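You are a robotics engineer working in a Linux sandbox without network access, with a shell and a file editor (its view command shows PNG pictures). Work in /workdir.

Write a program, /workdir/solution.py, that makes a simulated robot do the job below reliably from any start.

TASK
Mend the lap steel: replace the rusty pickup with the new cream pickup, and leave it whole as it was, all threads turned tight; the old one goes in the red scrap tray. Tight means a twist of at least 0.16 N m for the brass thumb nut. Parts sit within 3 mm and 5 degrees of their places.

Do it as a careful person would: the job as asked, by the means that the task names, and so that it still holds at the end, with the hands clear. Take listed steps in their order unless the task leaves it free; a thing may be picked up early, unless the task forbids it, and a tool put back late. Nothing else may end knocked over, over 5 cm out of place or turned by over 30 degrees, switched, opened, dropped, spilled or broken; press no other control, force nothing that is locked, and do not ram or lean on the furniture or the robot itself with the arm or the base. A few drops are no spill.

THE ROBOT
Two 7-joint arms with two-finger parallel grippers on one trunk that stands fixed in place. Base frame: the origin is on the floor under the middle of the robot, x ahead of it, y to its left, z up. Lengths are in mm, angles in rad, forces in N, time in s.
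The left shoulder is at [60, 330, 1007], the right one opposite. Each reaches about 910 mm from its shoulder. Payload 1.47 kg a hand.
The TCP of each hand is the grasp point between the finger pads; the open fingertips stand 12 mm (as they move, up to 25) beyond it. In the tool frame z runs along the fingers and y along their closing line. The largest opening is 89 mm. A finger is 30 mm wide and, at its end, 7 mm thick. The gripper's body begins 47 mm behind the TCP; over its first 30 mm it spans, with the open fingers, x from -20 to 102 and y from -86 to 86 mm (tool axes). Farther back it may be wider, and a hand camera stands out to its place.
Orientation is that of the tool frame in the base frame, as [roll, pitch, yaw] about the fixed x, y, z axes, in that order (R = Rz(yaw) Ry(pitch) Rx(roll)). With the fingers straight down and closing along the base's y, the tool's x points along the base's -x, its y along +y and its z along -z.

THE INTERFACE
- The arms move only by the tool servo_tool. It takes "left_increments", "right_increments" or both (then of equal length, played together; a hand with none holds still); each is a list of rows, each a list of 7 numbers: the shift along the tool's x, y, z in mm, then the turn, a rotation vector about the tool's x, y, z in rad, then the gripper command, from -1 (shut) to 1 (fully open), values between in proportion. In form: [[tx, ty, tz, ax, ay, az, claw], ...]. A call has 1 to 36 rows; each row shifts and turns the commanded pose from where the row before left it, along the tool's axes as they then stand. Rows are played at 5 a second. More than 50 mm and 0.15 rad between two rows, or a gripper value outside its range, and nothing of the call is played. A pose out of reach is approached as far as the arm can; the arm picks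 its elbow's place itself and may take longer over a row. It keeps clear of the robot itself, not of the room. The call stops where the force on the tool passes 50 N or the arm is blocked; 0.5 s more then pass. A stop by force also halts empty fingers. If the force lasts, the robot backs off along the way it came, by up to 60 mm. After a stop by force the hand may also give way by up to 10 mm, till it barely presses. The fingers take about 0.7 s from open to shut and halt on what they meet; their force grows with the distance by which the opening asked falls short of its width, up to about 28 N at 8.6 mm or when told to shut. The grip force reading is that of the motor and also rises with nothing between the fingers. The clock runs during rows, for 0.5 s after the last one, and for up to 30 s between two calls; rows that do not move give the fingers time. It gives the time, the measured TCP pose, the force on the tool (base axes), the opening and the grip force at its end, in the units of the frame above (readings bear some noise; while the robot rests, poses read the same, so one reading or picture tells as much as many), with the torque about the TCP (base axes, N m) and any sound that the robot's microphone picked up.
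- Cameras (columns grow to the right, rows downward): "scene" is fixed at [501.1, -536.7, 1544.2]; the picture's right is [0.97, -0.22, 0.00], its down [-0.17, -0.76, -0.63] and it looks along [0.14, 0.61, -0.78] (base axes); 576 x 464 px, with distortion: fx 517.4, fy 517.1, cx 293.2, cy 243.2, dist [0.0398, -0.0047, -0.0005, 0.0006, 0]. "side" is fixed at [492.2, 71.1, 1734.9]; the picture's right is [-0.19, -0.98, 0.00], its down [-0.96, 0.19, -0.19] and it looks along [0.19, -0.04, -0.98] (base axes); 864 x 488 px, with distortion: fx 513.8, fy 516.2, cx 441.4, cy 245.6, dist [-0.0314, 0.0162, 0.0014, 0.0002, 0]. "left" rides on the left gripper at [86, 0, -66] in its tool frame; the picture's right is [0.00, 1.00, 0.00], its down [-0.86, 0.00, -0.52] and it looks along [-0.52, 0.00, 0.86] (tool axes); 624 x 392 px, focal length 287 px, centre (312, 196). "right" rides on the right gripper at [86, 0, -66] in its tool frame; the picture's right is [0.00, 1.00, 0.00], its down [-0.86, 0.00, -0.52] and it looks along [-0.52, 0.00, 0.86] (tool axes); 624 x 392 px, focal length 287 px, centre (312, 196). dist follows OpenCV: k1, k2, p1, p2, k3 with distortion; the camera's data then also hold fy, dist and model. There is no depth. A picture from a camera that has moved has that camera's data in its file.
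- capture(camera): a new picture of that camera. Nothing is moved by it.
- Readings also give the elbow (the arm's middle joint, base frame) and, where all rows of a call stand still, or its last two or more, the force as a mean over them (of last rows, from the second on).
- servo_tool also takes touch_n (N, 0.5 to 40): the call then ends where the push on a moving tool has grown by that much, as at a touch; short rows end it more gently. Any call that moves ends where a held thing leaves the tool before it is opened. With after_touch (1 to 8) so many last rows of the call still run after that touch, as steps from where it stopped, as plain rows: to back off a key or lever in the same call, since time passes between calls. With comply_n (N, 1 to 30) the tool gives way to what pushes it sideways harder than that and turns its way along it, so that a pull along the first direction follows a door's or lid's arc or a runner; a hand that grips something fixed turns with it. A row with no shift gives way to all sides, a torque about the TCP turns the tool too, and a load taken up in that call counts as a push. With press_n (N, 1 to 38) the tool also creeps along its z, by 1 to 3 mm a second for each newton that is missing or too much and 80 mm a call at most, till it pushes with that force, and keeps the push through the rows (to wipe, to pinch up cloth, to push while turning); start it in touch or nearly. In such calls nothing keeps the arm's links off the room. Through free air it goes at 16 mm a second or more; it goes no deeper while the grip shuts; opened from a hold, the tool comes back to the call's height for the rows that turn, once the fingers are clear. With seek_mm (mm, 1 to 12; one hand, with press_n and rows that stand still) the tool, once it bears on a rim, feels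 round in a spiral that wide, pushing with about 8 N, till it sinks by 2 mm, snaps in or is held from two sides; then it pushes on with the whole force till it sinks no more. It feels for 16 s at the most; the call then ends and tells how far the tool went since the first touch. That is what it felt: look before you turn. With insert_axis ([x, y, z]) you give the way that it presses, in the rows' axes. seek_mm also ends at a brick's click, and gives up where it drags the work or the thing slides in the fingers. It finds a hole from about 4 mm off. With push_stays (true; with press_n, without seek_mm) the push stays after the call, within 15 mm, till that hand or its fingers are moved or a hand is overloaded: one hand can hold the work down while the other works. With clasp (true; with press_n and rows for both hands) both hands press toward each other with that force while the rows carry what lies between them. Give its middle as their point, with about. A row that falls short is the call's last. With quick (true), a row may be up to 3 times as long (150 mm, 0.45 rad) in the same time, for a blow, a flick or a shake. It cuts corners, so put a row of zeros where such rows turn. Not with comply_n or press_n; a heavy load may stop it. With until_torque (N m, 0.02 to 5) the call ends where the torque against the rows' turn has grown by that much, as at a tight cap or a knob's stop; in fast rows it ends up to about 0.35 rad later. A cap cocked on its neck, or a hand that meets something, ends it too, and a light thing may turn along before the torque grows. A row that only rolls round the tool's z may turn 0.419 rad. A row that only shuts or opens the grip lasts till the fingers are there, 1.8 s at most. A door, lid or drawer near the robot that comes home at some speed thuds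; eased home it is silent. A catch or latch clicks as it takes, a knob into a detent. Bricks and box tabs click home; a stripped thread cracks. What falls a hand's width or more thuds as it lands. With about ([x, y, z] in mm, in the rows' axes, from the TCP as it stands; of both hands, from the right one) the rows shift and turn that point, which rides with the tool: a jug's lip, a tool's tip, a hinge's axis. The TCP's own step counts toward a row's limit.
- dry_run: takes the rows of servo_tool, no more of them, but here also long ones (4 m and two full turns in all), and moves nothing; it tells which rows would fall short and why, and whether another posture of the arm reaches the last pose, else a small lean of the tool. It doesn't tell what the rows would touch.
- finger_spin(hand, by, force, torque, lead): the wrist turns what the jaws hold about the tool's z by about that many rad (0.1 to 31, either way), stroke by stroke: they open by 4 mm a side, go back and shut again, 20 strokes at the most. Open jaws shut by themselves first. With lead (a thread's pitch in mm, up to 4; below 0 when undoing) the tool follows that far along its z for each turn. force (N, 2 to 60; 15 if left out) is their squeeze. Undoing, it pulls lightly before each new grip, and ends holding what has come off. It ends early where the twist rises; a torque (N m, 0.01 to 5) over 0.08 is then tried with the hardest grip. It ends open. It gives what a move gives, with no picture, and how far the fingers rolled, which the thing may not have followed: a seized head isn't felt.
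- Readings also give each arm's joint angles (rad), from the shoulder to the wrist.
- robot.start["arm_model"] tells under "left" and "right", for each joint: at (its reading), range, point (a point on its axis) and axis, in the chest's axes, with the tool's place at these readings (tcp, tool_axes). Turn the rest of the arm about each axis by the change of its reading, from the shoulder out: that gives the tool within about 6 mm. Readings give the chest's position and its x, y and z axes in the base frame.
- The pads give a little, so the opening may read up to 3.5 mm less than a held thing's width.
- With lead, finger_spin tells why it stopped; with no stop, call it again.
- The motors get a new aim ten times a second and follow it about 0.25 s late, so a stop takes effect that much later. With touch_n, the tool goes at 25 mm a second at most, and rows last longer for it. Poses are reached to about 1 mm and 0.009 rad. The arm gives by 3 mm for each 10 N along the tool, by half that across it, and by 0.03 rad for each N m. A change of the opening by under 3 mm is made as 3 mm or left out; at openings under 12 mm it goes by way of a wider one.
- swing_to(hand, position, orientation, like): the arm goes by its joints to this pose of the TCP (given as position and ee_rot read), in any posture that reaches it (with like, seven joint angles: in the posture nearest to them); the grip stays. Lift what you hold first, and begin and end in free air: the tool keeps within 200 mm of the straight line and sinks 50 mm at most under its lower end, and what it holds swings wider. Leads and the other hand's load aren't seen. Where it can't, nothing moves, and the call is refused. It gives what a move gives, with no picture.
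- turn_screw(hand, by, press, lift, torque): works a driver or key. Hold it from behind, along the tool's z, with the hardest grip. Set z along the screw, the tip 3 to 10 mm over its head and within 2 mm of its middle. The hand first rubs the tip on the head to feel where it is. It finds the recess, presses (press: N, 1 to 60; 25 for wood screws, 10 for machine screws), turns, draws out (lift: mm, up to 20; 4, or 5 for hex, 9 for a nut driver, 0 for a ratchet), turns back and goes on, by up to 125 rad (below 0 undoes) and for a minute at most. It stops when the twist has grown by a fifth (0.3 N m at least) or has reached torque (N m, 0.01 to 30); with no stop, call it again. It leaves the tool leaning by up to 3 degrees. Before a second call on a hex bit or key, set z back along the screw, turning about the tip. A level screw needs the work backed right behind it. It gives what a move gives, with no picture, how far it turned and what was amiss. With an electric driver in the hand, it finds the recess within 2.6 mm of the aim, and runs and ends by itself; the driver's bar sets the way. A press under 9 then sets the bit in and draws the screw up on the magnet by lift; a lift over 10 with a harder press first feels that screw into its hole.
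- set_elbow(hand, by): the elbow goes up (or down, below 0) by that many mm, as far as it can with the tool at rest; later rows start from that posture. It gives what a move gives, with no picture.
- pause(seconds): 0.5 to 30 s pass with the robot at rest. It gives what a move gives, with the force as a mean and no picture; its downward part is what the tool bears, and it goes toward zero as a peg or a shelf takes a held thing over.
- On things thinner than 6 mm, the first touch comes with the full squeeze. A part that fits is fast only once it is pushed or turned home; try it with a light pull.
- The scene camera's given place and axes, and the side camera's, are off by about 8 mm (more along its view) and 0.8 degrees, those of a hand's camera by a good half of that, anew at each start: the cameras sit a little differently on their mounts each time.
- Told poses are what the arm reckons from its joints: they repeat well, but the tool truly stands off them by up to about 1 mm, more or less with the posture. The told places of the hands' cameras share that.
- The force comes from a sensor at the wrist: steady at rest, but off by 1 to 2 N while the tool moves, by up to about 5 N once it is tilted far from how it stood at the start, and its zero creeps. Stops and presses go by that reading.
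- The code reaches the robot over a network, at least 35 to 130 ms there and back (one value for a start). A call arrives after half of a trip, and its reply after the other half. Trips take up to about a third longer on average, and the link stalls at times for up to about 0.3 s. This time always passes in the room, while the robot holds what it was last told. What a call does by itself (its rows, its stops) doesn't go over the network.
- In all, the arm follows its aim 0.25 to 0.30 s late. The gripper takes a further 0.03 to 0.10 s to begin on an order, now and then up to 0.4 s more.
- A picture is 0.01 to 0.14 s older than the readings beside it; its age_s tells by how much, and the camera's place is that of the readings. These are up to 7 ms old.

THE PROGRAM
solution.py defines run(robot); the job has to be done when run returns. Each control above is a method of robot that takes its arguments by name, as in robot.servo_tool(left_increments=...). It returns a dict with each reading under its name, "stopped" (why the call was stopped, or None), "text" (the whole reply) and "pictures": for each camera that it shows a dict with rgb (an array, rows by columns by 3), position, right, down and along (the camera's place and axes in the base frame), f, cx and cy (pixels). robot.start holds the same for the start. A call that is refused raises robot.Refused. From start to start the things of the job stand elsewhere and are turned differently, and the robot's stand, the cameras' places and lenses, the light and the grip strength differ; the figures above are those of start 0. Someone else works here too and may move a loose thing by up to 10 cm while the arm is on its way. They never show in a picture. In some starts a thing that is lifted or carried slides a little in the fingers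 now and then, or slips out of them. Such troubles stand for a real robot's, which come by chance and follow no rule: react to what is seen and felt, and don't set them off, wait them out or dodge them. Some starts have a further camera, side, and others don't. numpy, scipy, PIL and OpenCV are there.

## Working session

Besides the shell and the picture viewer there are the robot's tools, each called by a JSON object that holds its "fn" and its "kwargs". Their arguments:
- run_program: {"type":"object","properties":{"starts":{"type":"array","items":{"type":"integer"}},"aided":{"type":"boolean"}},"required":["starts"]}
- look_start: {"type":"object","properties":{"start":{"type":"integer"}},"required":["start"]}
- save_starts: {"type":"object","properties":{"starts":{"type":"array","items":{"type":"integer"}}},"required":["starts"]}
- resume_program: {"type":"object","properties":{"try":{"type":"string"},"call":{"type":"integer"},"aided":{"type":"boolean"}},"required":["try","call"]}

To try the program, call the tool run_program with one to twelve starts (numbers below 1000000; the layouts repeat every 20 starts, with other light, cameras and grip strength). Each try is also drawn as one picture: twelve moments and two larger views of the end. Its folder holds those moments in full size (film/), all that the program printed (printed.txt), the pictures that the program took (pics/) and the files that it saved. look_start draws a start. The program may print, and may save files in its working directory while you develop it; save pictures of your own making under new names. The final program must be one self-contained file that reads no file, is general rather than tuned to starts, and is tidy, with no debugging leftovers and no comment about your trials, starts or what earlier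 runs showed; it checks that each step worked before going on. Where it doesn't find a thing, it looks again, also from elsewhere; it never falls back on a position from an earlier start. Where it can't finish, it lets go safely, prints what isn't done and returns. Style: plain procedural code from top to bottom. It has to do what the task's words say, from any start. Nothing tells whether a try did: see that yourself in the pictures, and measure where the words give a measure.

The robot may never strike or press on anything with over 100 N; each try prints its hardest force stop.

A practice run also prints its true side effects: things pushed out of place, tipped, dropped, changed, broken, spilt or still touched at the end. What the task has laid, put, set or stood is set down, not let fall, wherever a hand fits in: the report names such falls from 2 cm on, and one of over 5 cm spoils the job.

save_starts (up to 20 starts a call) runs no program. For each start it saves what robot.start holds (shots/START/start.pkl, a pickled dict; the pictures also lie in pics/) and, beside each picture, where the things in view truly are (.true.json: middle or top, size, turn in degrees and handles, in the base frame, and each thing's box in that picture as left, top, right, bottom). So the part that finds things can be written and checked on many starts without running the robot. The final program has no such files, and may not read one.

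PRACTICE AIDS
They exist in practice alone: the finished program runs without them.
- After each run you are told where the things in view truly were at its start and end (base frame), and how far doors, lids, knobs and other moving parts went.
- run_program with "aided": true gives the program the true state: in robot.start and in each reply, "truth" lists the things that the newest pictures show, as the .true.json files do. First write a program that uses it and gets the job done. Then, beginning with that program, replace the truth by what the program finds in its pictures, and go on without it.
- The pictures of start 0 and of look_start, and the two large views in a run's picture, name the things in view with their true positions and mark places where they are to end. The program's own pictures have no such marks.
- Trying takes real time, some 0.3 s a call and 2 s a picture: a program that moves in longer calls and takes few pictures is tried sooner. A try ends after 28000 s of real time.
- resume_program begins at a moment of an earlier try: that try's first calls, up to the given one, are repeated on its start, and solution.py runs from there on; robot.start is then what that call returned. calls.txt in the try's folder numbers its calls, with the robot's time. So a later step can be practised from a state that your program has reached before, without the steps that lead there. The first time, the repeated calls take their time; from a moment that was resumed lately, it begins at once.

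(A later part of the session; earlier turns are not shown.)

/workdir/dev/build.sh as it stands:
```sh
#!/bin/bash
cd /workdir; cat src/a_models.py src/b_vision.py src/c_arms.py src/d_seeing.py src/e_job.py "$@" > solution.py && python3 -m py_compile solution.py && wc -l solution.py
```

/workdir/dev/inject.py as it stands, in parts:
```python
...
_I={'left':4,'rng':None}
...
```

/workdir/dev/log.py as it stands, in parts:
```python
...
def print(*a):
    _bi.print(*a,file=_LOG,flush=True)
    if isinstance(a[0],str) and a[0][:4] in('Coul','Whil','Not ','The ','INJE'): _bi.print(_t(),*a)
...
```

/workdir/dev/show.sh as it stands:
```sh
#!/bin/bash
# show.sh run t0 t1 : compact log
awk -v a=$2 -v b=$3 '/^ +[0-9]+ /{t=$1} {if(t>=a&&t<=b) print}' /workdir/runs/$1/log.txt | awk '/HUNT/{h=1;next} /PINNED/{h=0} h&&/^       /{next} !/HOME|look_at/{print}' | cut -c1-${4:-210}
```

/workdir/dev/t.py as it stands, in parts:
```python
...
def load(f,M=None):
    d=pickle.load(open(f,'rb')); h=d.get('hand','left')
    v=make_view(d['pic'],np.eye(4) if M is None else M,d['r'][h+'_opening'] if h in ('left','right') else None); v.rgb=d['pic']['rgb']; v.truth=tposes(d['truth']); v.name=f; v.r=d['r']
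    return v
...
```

View /workdir/v/m1.png

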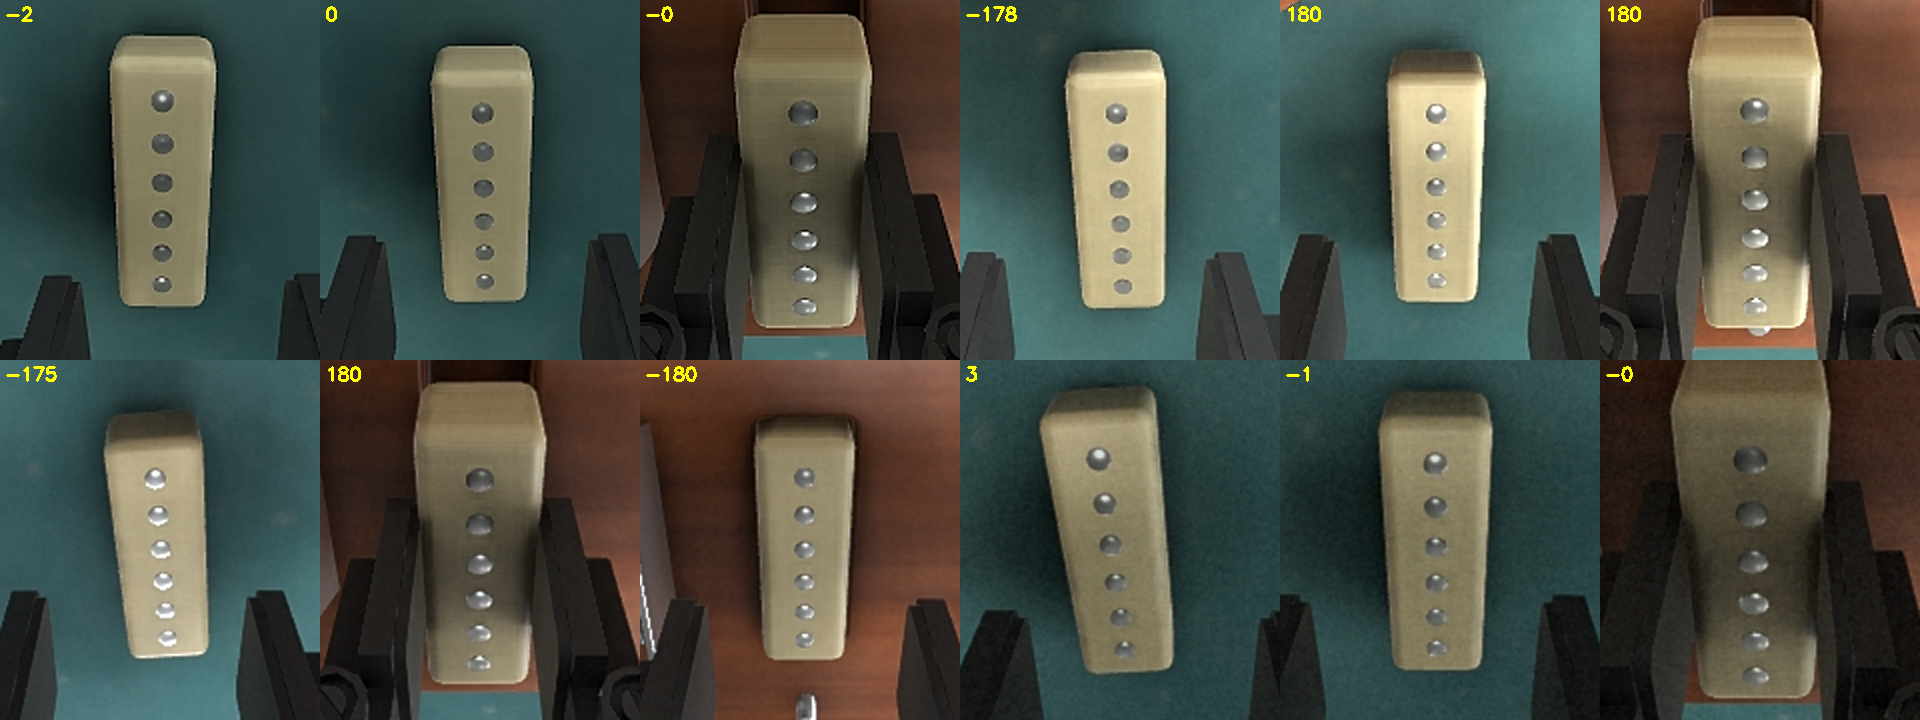

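View /workdir/runs/034_start172/film.png

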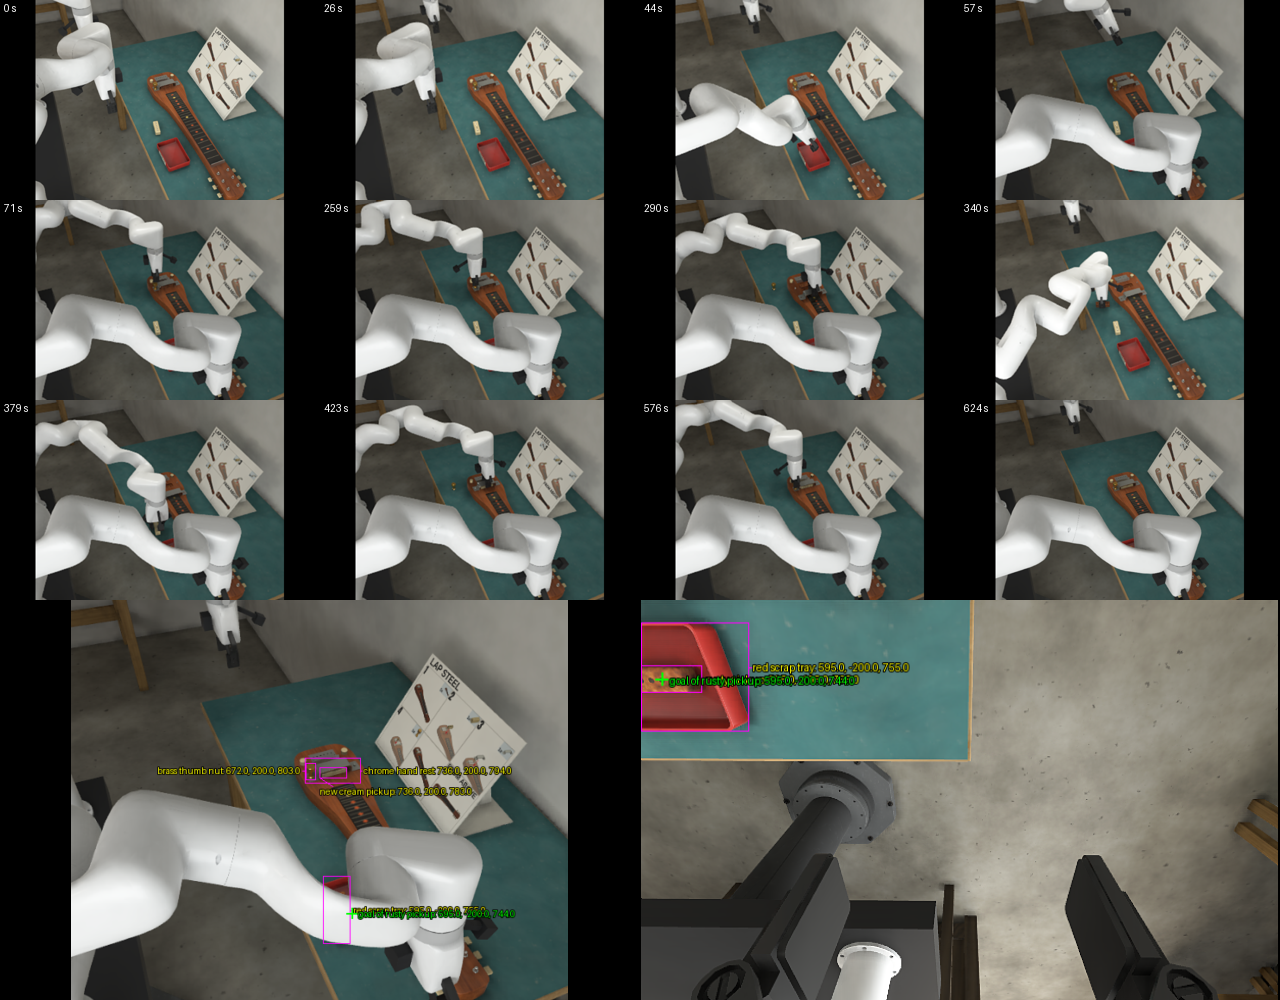

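```bash
cd /workdir && ls runs/034_start172/film | head -20; python3 - <<'EOF'
import cv2,glob,pickle
import numpy as np
im=cv2.imread(sorted(glob.glob('runs/034_start172/film/*'))[0]); print(im.shape)
a=cv2.resize(im[30:280,340:576],None,fx=3.5,fy=3.5,interpolation=cv2.INTER_CUBIC)
b=pickle.load(open('runs/029_start64/p005.pkl','rb'))['pic']['rgb'][:,:,::-1]
b=cv2.resize(b,None,fx=1.7,fy=1.7,interpolation=cv2.INTER_CUBIC)
H=max(a.shape[0],b.shape[0]); cv2.imwrite('v/m1.png',np.hstack([cv2.copyMakeBorder(i,0,H-i.shape[0],0,0,0) for i in (a,b)]))
EOF
ls v | head -80
```

```text
00_0s.png
01_26s.png
02_44s.png
03_57s.png
04_71s.png
05_259s.png
06_290s.png
07_340s.png
08_379s.png
09_423s.png
10_576s.png
11_624s.png
(400, 640, 3)
all0.png
all1.png
m1.png
m2.png
```

View /workdir/v/m1.png

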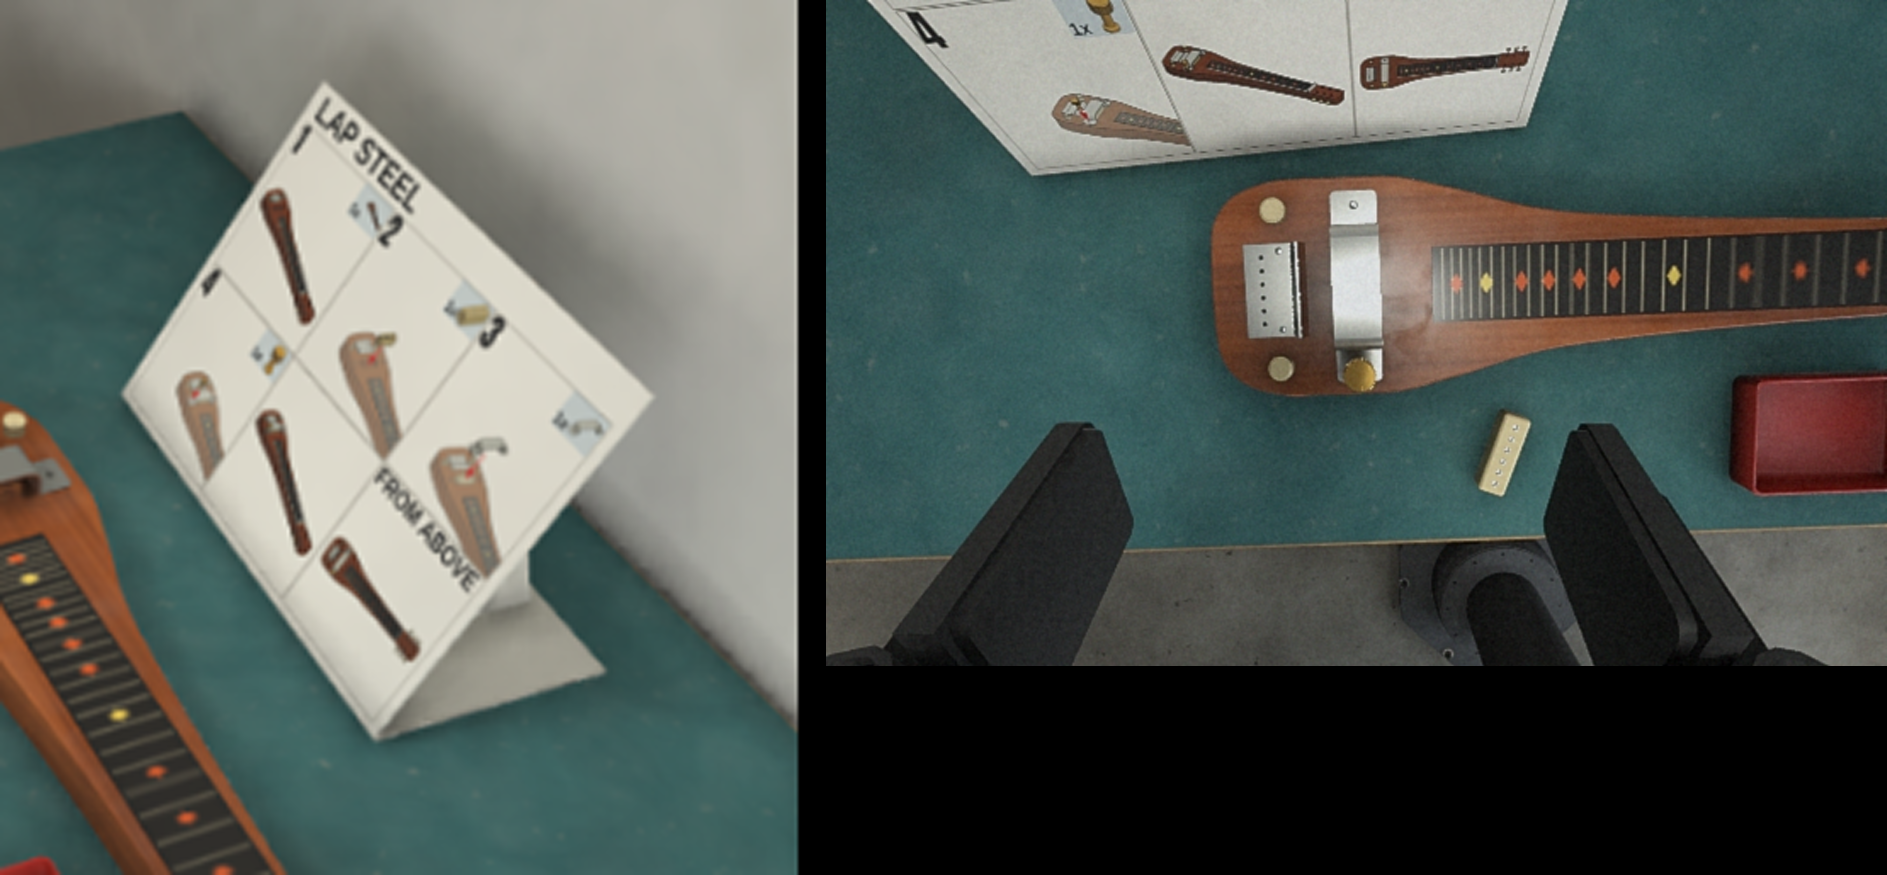

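```bash
cd /workdir && cat > dev/p.py <<'EOF'
_P={'nut':0.25,'hand rest':0.6,'new pickup':0.35,'old pickup':0.15}
_I['left']=6
TRIES=7
EOF
dev/build.sh dev/log.py dev/inject.py dev/p.py
```

```text
1555 solution.py
```

{"fn": "run_program", "kwargs": {"starts": [80,81,82,83,84,85,86,87,88,89], "aided": true}}

```text
start 80: the program ran to its end; ended at 964 s after 346 calls; force stops 0; side effects: none; picture: runs/035_start80/film.png
truly, at the start (base frame, mm): new cream pickup middle [594.0, -16.0, 751.0], turned 176.0 degrees; chrome hand rest middle [735.0, 200.0, 794.0], turned -90.0 degrees; brass thumb nut middle [671.0, 200.0, 803.0], turned -90.0 degrees; rusty pickup middle [735.0, 200.0, 783.0], turned -90.0 degrees; scrap top [595.0, -200.0, 744.0], turned -90.0 degrees; red scrap tray middle [595.0, -200.0, 755.0], turned -90.0 degrees; lap steel guitar middle [735.0, -82.0, 768.0], turned -90.0 degrees
truly, at the end (base frame, mm): new cream pickup middle [734.0, 200.0, 783.0], turned 90.0 degrees; chrome hand rest middle [735.0, 200.0, 794.0], turned -90.0 degrees; brass thumb nut middle [670.0, 200.0, 803.0], turned 178.0 degrees; rusty pickup middle [565.0, -186.0, 756.0], turned -15.0 degrees; scrap top [595.0, -200.0, 744.0], turned -90.0 degrees; red scrap tray middle [595.0, -200.0, 755.0], turned -90.0 degrees
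  277 INJECT nut [671.  199.4 800.    0.4   0.3 165.8]
  279 Could not yet take the nut off: the nut slipped from the fingers.
  352 INJECT hand rest [733.3 180.3 799.7   0.    0.2   0.2]
  354 Could not yet take the hand rest off: the hand rest slipped from the fingers.
  389 INJECT hand rest [734.1 114.7 790.1   0.1  -0.3   0.7]
  390 Could not yet take the hand rest off: the hand rest slipped from the fingers.
  447 INJECT old pickup [584.6 151.2 780.   -0.1   0.1 -14. ]
  449 Could not yet put the old pickup in the tray: the old pickup slipped from the fingers.
  481 Could not yet put the old pickup in the tray: the old pickup slipped from the fingers.
  541 Could not yet put the old pickup in the tray: the old pickup is not where it was.
  625 INJECT old pickup [ 594.1 -190.5  780.7    0.3   -0.2   87.9]
  626 Could not yet put the old pickup in the tray: the old pickup slipped from the fingers.
  667 INJECT new pickup [596.7  43.6 779.7   0.1  -0.1 -63.8]
  669 Could not yet fit the new pickup: the new pickup slipped from the fingers.
  959 The lap steel is mended.

start 81: the program ran to its end; ended at 934 s after 328 calls; force stops 0; side effects: none; picture: runs/035_start81/film.png
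truly, at the start (base frame, mm): new cream pickup middle [569.0, -168.0, 751.0], turned -10.0 degrees; chrome hand rest middle [735.0, 100.0, 794.0], turned -90.0 degrees; brass thumb nut middle [671.0, 100.0, 803.0], turned -90.0 degrees; rusty pickup middle [735.0, 100.0, 783.0], turned -90.0 degrees; scrap top [595.0, -300.0, 744.0], turned -90.0 degrees; red scrap tray middle [595.0, -300.0, 755.0], turned -90.0 degrees
truly, at the end (base frame, mm): new cream pickup middle [736.0, 100.0, 783.0], turned 89.0 degrees; chrome hand rest middle [736.0, 101.0, 794.0], turned -90.0 degrees; brass thumb nut middle [672.0, 101.0, 803.0], turned -111.0 degrees; rusty pickup middle [595.0, -299.0, 755.0], turned 0.0 degrees; scrap top [595.0, -300.0, 744.0], turned -90.0 degrees; red scrap tray middle [595.0, -300.0, 755.0], turned -90.0 degrees
  284 INJECT hand rest [733.6  25.5 790.4  -0.1  -0.2  -0.3]
  285 Could not yet take the hand rest off: the hand rest slipped from the fingers.
  321 INJECT hand rest [734.5  16.  790.9  -0.1   0.2  -0.5]
  322 Could not yet take the hand rest off: the hand rest slipped from the fingers.
  358 INJECT hand rest [735.   15.7 790.1  -0.1   0.1  -0.7]
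  360 Could not yet take the hand rest off: the hand rest slipped from the fingers.
  396 INJECT hand rest [735.1  15.3 790.4  -0.3   0.2  -0.6]
  397 Could not yet take the hand rest off: the hand rest slipped from the fingers.
  484 Could not yet put the old pickup in the tray: the old pickup slipped from the fingers.
  608 Could not yet put the hand rest back: the hand rest slipped from the fingers.
  645 INJECT hand rest [734.8  83.6 801.   -0.1   0.1  -0.8]
  647 Could not yet put the hand rest back: the hand rest slipped from the fingers.
  688 INJECT hand rest [609.8 240.3 792.   -2.7  -0.  174. ]
  690 Could not yet put the hand rest back: the hand rest slipped from the fingers.
  929 The lap steel is mended.

start 82: the program ran to its end; ended at 913 s after 296 calls; force stops 0; side effects: none; picture: runs/035_start82/film.png
truly, at the start (base frame, mm): new cream pickup middle [591.0, 122.0, 751.0], turned 144.0 degrees; chrome hand rest middle [735.0, 200.0, 794.0], turned -90.0 degrees; brass thumb nut middle [671.0, 200.0, 803.0], turned -90.0 degrees; rusty pickup middle [735.0, 200.0, 783.0], turned -90.0 degrees; scrap top [595.0, -200.0, 744.0], turned -90.0 degrees; red scrap tray middle [595.0, -200.0, 755.0], turned -90.0 degrees; lap steel guitar middle [735.0, -81.0, 768.0], turned -90.0 degrees
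truly, at the end (base frame, mm): new cream pickup middle [734.0, 199.0, 783.0], turned 90.0 degrees; chrome hand rest middle [734.0, 199.0, 794.0], turned -90.0 degrees; brass thumb nut middle [670.0, 199.0, 803.0], turned -119.0 degrees; rusty pickup middle [596.0, -199.0, 755.0], turned 180.0 degrees; scrap top [595.0, -200.0, 744.0], turned -90.0 degrees; red scrap tray middle [595.0, -200.0, 755.0], turned -90.0 degrees
  344 Could not yet take the nut off: the nut slipped from the fingers.
  412 INJECT hand rest [733.1 116.3 790.8  -0.   -0.1  -0.2]
  413 Could not yet take the hand rest off: the hand rest slipped from the fingers.
  447 INJECT hand rest [732.3 115.9 790.8   0.2   0.2   0. ]
  448 Could not yet take the hand rest off: the hand rest slipped from the fingers.
  482 INJECT hand rest [733.7 115.7 791.1   0.1  -0.1   0.1]
  483 Could not yet take the hand rest off: the hand rest slipped from the fingers.
  545 INJECT old pickup [610.7  72.3 779.5   0.   -0.2 -19.8]
  546 Could not yet put the old pickup in the tray: the old pickup slipped from the fingers.
  646 Could not yet fit the new pickup: the new pickup slipped from the fingers.
  909 The lap steel is mended.

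start 83: the program ran to its end; ended at 787 s after 259 calls; force stops 0; side effects: none; picture: runs/035_start83/film.png
truly, at the start (base frame, mm): new cream pickup middle [558.0, 149.0, 751.0], turned -78.0 degrees; chrome hand rest middle [735.0, 200.0, 794.0], turned -90.0 degrees; brass thumb nut middle [671.0, 200.0, 803.0], turned -90.0 degrees; rusty pickup middle [735.0, 200.0, 783.0], turned -90.0 degrees; scrap top [595.0, -200.0, 744.0], turned -90.0 degrees; red scrap tray middle [595.0, -200.0, 755.0], turned -90.0 degrees
truly, at the end (base frame, mm): new cream pickup middle [735.0, 199.0, 783.0], turned -90.0 degrees; chrome hand rest middle [735.0, 198.0, 794.0], turned -90.0 degrees; brass thumb nut middle [671.0, 199.0, 803.0], turned -117.0 degrees; rusty pickup middle [594.0, -198.0, 755.0], turned 0.0 degrees; scrap top [595.0, -200.0, 744.0], turned -90.0 degrees; red scrap tray middle [595.0, -200.0, 755.0], turned -90.0 degrees
  289 INJECT hand rest [734.6 114.2 792.3  -0.2  -0.2   0.1]
  290 Could not yet take the hand rest off: the hand rest slipped from the fingers.
  346 INJECT old pickup [734.6 198.9 790.4  -0.2  -0.2   0.4]
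  347 Could not yet put the old pickup in the tray: the old pickup slipped from the fingers.
  383 INJECT old pickup [687.8 170.5 791.3  -1.1  -0.6   0. ]
  385 Could not yet put the old pickup in the tray: the old pickup slipped from the fingers.
  486 INJECT new pickup [558.2 148.8 771.4  -0.   -0.1  11.9]
  487 Could not yet fit the new pickup: the new pickup slipped from the fingers.
  526 INJECT new pickup [734.3 171.3 791.3   0.   -0.3   0.4]
  528 Could not yet fit the new pickup: the new pickup slipped from the fingers.
  781 The lap steel is mended.

start 84: the program ran to its end; ended at 857 s after 283 calls; force stops 0; side effects: none; picture: runs/035_start84/film.png
truly, at the start (base frame, mm): new cream pickup middle [585.0, 177.0, 751.0], turned -111.0 degrees; chrome hand rest middle [735.0, 300.0, 794.0], turned -90.0 degrees; brass thumb nut middle [671.0, 300.0, 803.0], turned -90.0 degrees; rusty pickup middle [735.0, 300.0, 783.0], turned -90.0 degrees; scrap top [595.0, -100.0, 744.0], turned -90.0 degrees; red scrap tray middle [595.0, -100.0, 755.0], turned -90.0 degrees; lap steel guitar middle [735.0, 18.0, 768.0], turned -90.0 degrees
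truly, at the end (base frame, mm): new cream pickup middle [735.0, 300.0, 783.0], turned -90.0 degrees; chrome hand rest middle [736.0, 299.0, 794.0], turned -90.0 degrees; brass thumb nut middle [672.0, 300.0, 803.0], turned 66.0 degrees; scrap top [595.0, -100.0, 744.0], turned -90.0 degrees; leaflet middle [948.0, 368.0, 873.0], turned -87.0 degrees
  308 INJECT hand rest [734.6 301.  801.   -0.    0.1  -0.2]
  310 Could not yet take the hand rest off: the hand rest slipped from the fingers.
  345 INJECT hand rest [734.4 244.5 791.9  -0.1  -0.2   0.1]
  347 Could not yet take the hand rest off: the hand rest slipped from the fingers.
  384 INJECT hand rest [734.7 221.8 790.9   0.   -0.1   0.2]
  386 Could not yet take the hand rest off: the hand rest slipped from the fingers.
  419 INJECT hand rest [734.1 220.7 790.3  -0.1   0.    0.3]
  421 Could not yet take the hand rest off: the hand rest slipped from the fingers.
  458 INJECT hand rest [735.1 220.4 790.6  -0.1  -0.4  -0. ]
  459 Could not yet take the hand rest off: the hand rest slipped from the fingers.
  494 INJECT hand rest [735.  216.2 791.5   0.2   0.1   0.1]
  496 Could not yet take the hand rest off: the hand rest slipped from the fingers.
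  845 The lap steel is mended.

start 85: the program ran to its end; ended at 691 s after 210 calls; force stops 0; side effects: none; picture: runs/035_start85/film.png
truly, at the start (base frame, mm): new cream pickup middle [574.0, 178.0, 751.0], turned 2.0 degrees; chrome hand rest middle [735.0, 250.0, 794.0], turned -90.0 degrees; brass thumb nut middle [671.0, 250.0, 803.0], turned -90.0 degrees; rusty pickup middle [735.0, 250.0, 783.0], turned -90.0 degrees; scrap top [595.0, -150.0, 744.0], turned -90.0 degrees; red scrap tray middle [595.0, -150.0, 755.0], turned -90.0 degrees; lap steel guitar middle [735.0, -32.0, 768.0], turned -90.0 degrees
truly, at the end (base frame, mm): new cream pickup middle [734.0, 249.0, 783.0], turned 90.0 degrees; chrome hand rest middle [735.0, 249.0, 794.0], turned -90.0 degrees; brass thumb nut middle [670.0, 249.0, 803.0], turned 138.0 degrees; rusty pickup middle [596.0, -151.0, 755.0], turned -180.0 degrees; scrap top [595.0, -150.0, 744.0], turned -90.0 degrees; red scrap tray middle [595.0, -150.0, 755.0], turned -90.0 degrees
  275 INJECT nut [612.5 297.2 780.2  -0.4   0.1  61.8]
  276 Could not yet take the nut off: the nut slipped from the fingers.
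  358 Could not yet fit the new pickup: the fingers met something on the way to the new pickup.
  394 INJECT new pickup [565.7 225.5 780.5  -0.3   0.  -52.1]
  396 Could not yet fit the new pickup: the new pickup slipped from the fingers.
  431 INJECT new pickup [689.4 222.2 792.4  -0.1  -0.1   0. ]
  433 Could not yet fit the new pickup: the new pickup slipped from the fingers.
  687 The lap steel is mended.

start 86: the program ran to its end; ended at 600 s after 176 calls; force stops 0; side effects: none; picture: runs/035_start86/film.png
truly, at the start (base frame, mm): new cream pickup middle [558.0, -8.0, 751.0], turned 100.0 degrees; chrome hand rest middle [735.0, 200.0, 794.0], turned -90.0 degrees; brass thumb nut middle [671.0, 200.0, 803.0], turned -90.0 degrees; rusty pickup middle [735.0, 200.0, 783.0], turned -90.0 degrees; scrap top [595.0, -200.0, 744.0], turned -90.0 degrees; red scrap tray middle [595.0, -200.0, 755.0], turned -90.0 degrees; lap steel guitar middle [735.0, -82.0, 768.0], turned -90.0 degrees
truly, at the end (base frame, mm): new cream pickup middle [735.0, 200.0, 783.0], turned 90.0 degrees; chrome hand rest middle [736.0, 200.0, 794.0], turned -90.0 degrees; brass thumb nut middle [671.0, 200.0, 803.0], turned -112.0 degrees; rusty pickup middle [595.0, -199.0, 755.0], turned 0.0 degrees; scrap top [595.0, -200.0, 744.0], turned -90.0 degrees; red scrap tray middle [595.0, -200.0, 755.0], turned -90.0 degrees
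  595 The lap steel is mended.

start 87: the program ran to its end; ended at 699 s after 214 calls; force stops 0; side effects: none; picture: runs/035_start87/film.png
truly, at the start (base frame, mm): new cream pickup middle [550.0, -34.0, 751.0], turned 178.0 degrees; chrome hand rest middle [735.0, 200.0, 794.0], turned -90.0 degrees; brass thumb nut middle [671.0, 200.0, 803.0], turned -90.0 degrees; rusty pickup middle [735.0, 200.0, 783.0], turned -90.0 degrees; scrap top [595.0, -200.0, 744.0], turned -90.0 degrees; red scrap tray middle [595.0, -200.0, 755.0], turned -90.0 degrees; lap steel guitar middle [735.0, -82.0, 768.0], turned -90.0 degrees
truly, at the end (base frame, mm): new cream pickup middle [735.0, 199.0, 783.0], turned -90.0 degrees; chrome hand rest middle [736.0, 198.0, 794.0], turned -90.0 degrees; brass thumb nut middle [672.0, 199.0, 803.0], turned -114.0 degrees; rusty pickup middle [595.0, -198.0, 755.0], turned 0.0 degrees; scrap top [595.0, -200.0, 744.0], turned -90.0 degrees; red scrap tray middle [595.0, -200.0, 755.0], turned -90.0 degrees
  306 Could not yet put the old pickup in the tray: the old pickup slipped from the fingers.
  418 INJECT hand rest [734.6 188.6 801.1  -0.1  -0.3  -0.2]
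  419 Could not yet put the hand rest back: the hand rest slipped from the fingers.
  455 INJECT hand rest [738.  217.2 810.5  19.7  -0.3   0.6]
  457 Could not yet put the hand rest back: the hand rest slipped from the fingers.
  695 The lap steel is mended.

start 88: the program ran to its end; ended at 718 s after 211 calls; force stops 0; side effects: none; picture: runs/035_start88/film.png
truly, at the start (base frame, mm): new cream pickup middle [585.0, 116.0, 751.0], turned -42.0 degrees; chrome hand rest middle [735.0, 150.0, 794.0], turned -90.0 degrees; brass thumb nut middle [671.0, 150.0, 803.0], turned -90.0 degrees; rusty pickup middle [735.0, 150.0, 783.0], turned -90.0 degrees; scrap top [595.0, -250.0, 744.0], turned -90.0 degrees; red scrap tray middle [595.0, -250.0, 755.0], turned -90.0 degrees
truly, at the end (base frame, mm): new cream pickup middle [735.0, 150.0, 783.0], turned -90.0 degrees; chrome hand rest middle [736.0, 150.0, 794.0], turned -90.0 degrees; brass thumb nut middle [671.0, 150.0, 803.0], turned 59.0 degrees; rusty pickup middle [596.0, -248.0, 755.0], turned 0.0 degrees; scrap top [595.0, -250.0, 744.0], turned -90.0 degrees; red scrap tray middle [595.0, -250.0, 755.0], turned -90.0 degrees
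  302 INJECT hand rest [733.7 113.5 794.5   0.   -0.1  -0.2]
  303 Could not yet take the hand rest off: the hand rest slipped from the fingers.
  339 INJECT hand rest [735.5 104.1 790.7   0.3  -0.1  -0.5]
  341 Could not yet take the hand rest off: the hand rest slipped from the fingers.
  404 INJECT old pickup [596.    9.3 779.7   0.    0.1 -30.8]
  406 Could not yet put the old pickup in the tray: the old pickup slipped from the fingers.
  714 The lap steel is mended.

start 89: the program ran to its end; ended at 836 s after 287 calls; force stops 0; side effects: none; picture: runs/035_start89/film.png
truly, at the start (base frame, mm): new cream pickup middle [556.0, 56.0, 751.0], turned 34.0 degrees; chrome hand rest middle [735.0, 200.0, 794.0], turned -90.0 degrees; brass thumb nut middle [671.0, 200.0, 803.0], turned -90.0 degrees; rusty pickup middle [735.0, 200.0, 783.0], turned -90.0 degrees; scrap top [595.0, -200.0, 744.0], turned -90.0 degrees; red scrap tray middle [595.0, -200.0, 755.0], turned -90.0 degrees; lap steel guitar middle [735.0, -82.0, 768.0], turned -90.0 degrees
truly, at the end (base frame, mm): new cream pickup middle [735.0, 201.0, 783.0], turned 90.0 degrees; chrome hand rest middle [735.0, 200.0, 794.0], turned -90.0 degrees; brass thumb nut middle [671.0, 200.0, 803.0], turned -73.0 degrees; rusty pickup middle [596.0, -199.0, 755.0], turned 0.0 degrees; scrap top [595.0, -200.0, 744.0], turned -90.0 degrees; red scrap tray middle [595.0, -200.0, 755.0], turned -90.0 degrees
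  260 INJECT nut [607.2 260.4 780.8   0.2   0.1  33.4]
  262 Could not yet take the nut off: the nut slipped from the fingers.
  295 INJECT hand rest [734.6 126.9 791.9  -0.4  -0.3   0.5]
  297 Could not yet take the hand rest off: the hand rest slipped from the fingers.
  385 Could not yet put the old pickup in the tray: the fingers missed the old pickup.
  498 INJECT new pickup [734.6 173.  791.1  -0.1  -0.1   0.3]
  500 Could not yet fit the new pickup: the new pickup slipped from the fingers.
  557 INJECT hand rest [735.  126.6 793.3  -0.4  -0.6   0.4]
  559 Could not yet put the hand rest back: the hand rest slipped from the fingers.
  595 INJECT hand rest [734.4 137.3 792.1  -0.2   0.    0.8]
  596 Could not yet put the hand rest back: the hand rest slipped from the fingers.
  832 The lap steel is mended.
```

```bash
cd /workdir && grep -h "'lead': 1" runs/029_*/log.txt runs/035_*/log.txt | sed 's/.*op [0-9.]* //' | sort | uniq -c | sort -rn; for f in runs/029_*/log.txt; do grep holds_twist $f | sed 's/.*Mz \([-0-9.]*\).*/\1/' | tr '\n' ' '; echo; done; dev/show.sh 029_start60 440 640 200 | grep -v "fit guitar"
```

```text
     66 None
     23 the twist at the wrist rose to the torque asked for
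0.17 0.17 0.16 0.33 
0.14 0.09 0.2 
0.31 
0.28 
0.23 
0.28 
0.15 0.25 
0.24 
0.18 0.12 0.12 0.11 0.12 0.09 0.15 0.13 0.26 
0.18 
0.16 0.19 
0.17 0.19 
  445 carry left [669.8 199.8 850.7] F [-0.3 -0.1 -0.6] Mz 0.01 op 23.5 27.8 j7 0.0  
  445 LOOK 32 left put_into
       fit nut [669.1 199.7 801.7  -0.3   0.4 -12.2] moved 0.3 sup 0.96 merit 50 marks -1.00 col 0.80 | true [671.0, 200.0, 802.0] -91.0 1
       fit nut [669.3 199.6 802.   -0.3   0.6 -12.2] moved 0.6 sup 0.98 merit 51 marks -1.00 col 0.79 | true [671.0, 200.0, 802.0] -91.0 1
  449 lower left [670.  199.5 838.4] F [ 0.3 -0.5 -1.7] Mz 0.01 op 23.5 28.2 j7 0.0 stopped in row 11 (left hand): the force on the tool changed 
  449 LOWER nut gap -0.6 aside [ 0.1 -0.4]
  457 SPIN {'by': 3, 'lead': 1, 'torque': 0.24} [ 671.3  199.1  838.3 -179.7    0.2  175.8] 3.002 op 35.5 None
  457 LOOK 33 left centre_on_nut
       fit nut [671.2 199.7 788.9  -0.1  -0.2   0.1] moved 0.3 sup 0.98 merit 85 marks -1.00 col 0.87 | true [671.0, 200.0, 789.0] 97.0 0
  518 SPIN {'by': 31, 'lead': 1, 'torque': 0.24} [ 670.6  199.8  835.8 -179.4    0.3  165.5] 15.882 op 35.5 None
  518 LOOK 34 left centre_on_nut
       fit nut [671.  199.5 786.6  -0.1  -0.2   0.1] moved 0.4 sup 0.99 merit 87 marks -1.00 col 0.86 | true [671.0, 200.0, 787.0] -93.0 0
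  580 SPIN {'by': 31, 'lead': 1, 'torque': 0.24} [ 671.2  199.3  833.7 -179.5    0.3  175.1] 15.533 op 35.5 None
  580 LOOK 35 left centre_on_nut
       fit nut [671.  199.5 784.1  -0.   -0.3   0.1] moved 0.3 sup 0.98 merit 82 marks -1.00 col 0.88 | true [671.0, 200.0, 784.0] 96.0 0
  614 SPIN {'by': 31, 'lead': 1, 'torque': 0.24} [ 670.7  199.2  833.2 -179.8    0.5  -38. ] 3.578 op 35.5 the twist at the wrist rose to the torque asked for
  614 LOOK 36 left centre_on_nut
       fit nut [669.9 199.9 783.8   0.    0.2  -0.1] moved 0.2 sup 0.87 merit 66 marks -1.00 col 0.76 | true [671.0, 200.0, 784.0] -117.0 0
  617 set_jaws left [670.  199.7 833. ] F [ 0.4 -1.1  0.1] Mz -0.01 op 23.5 27.8 j7 -0.4  
  618 holds_twist left [670.1 199.6 833. ] F [-0.4 -0.8  0.2] Mz 0.17 op 23.5 28.0 j7 -0.4  
  620 holds_twist left [670.  199.7 833. ] F [ 0.  -0.3  0.2] Mz 0.17 op 23.5 27.2 j7 -0.4  
  621 holds_twist left [670.  199.7 833. ] F [-0.3 -0.5  0.4] Mz 0.16 op 23.5 27.9 j7 -0.4  
  623 holds_twist left [670.  199.7 833. ] F [ 1.1 -0.2  0.1] Mz 0.33 op 23.5 28.1 j7 -0.5  
  625 set_jaws left [670.  199.7 833. ] F [-0.2  0.   0. ] Mz 0.01 op 40.8 0.0 j7 -0.5  
       fit nut [670.5 199.5 783.8  -0.   -0.    0.1] moved 0.2 sup 0.87 merit 41 marks -1.00 col 0.75 | true [671.0, 200.0, 784.0] -118.0 0
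       fit hand rest [733.5 200.1 781.9  -0.1   0.    0.1] moved 0.9 sup 0.99 merit 191 marks -1.00 col 0.96 | true [734.0, 200.0, 782.0] -90.0 0
The lap steel is mended.
  628 STEP clear the hands
  632 STEP clear the hands
```

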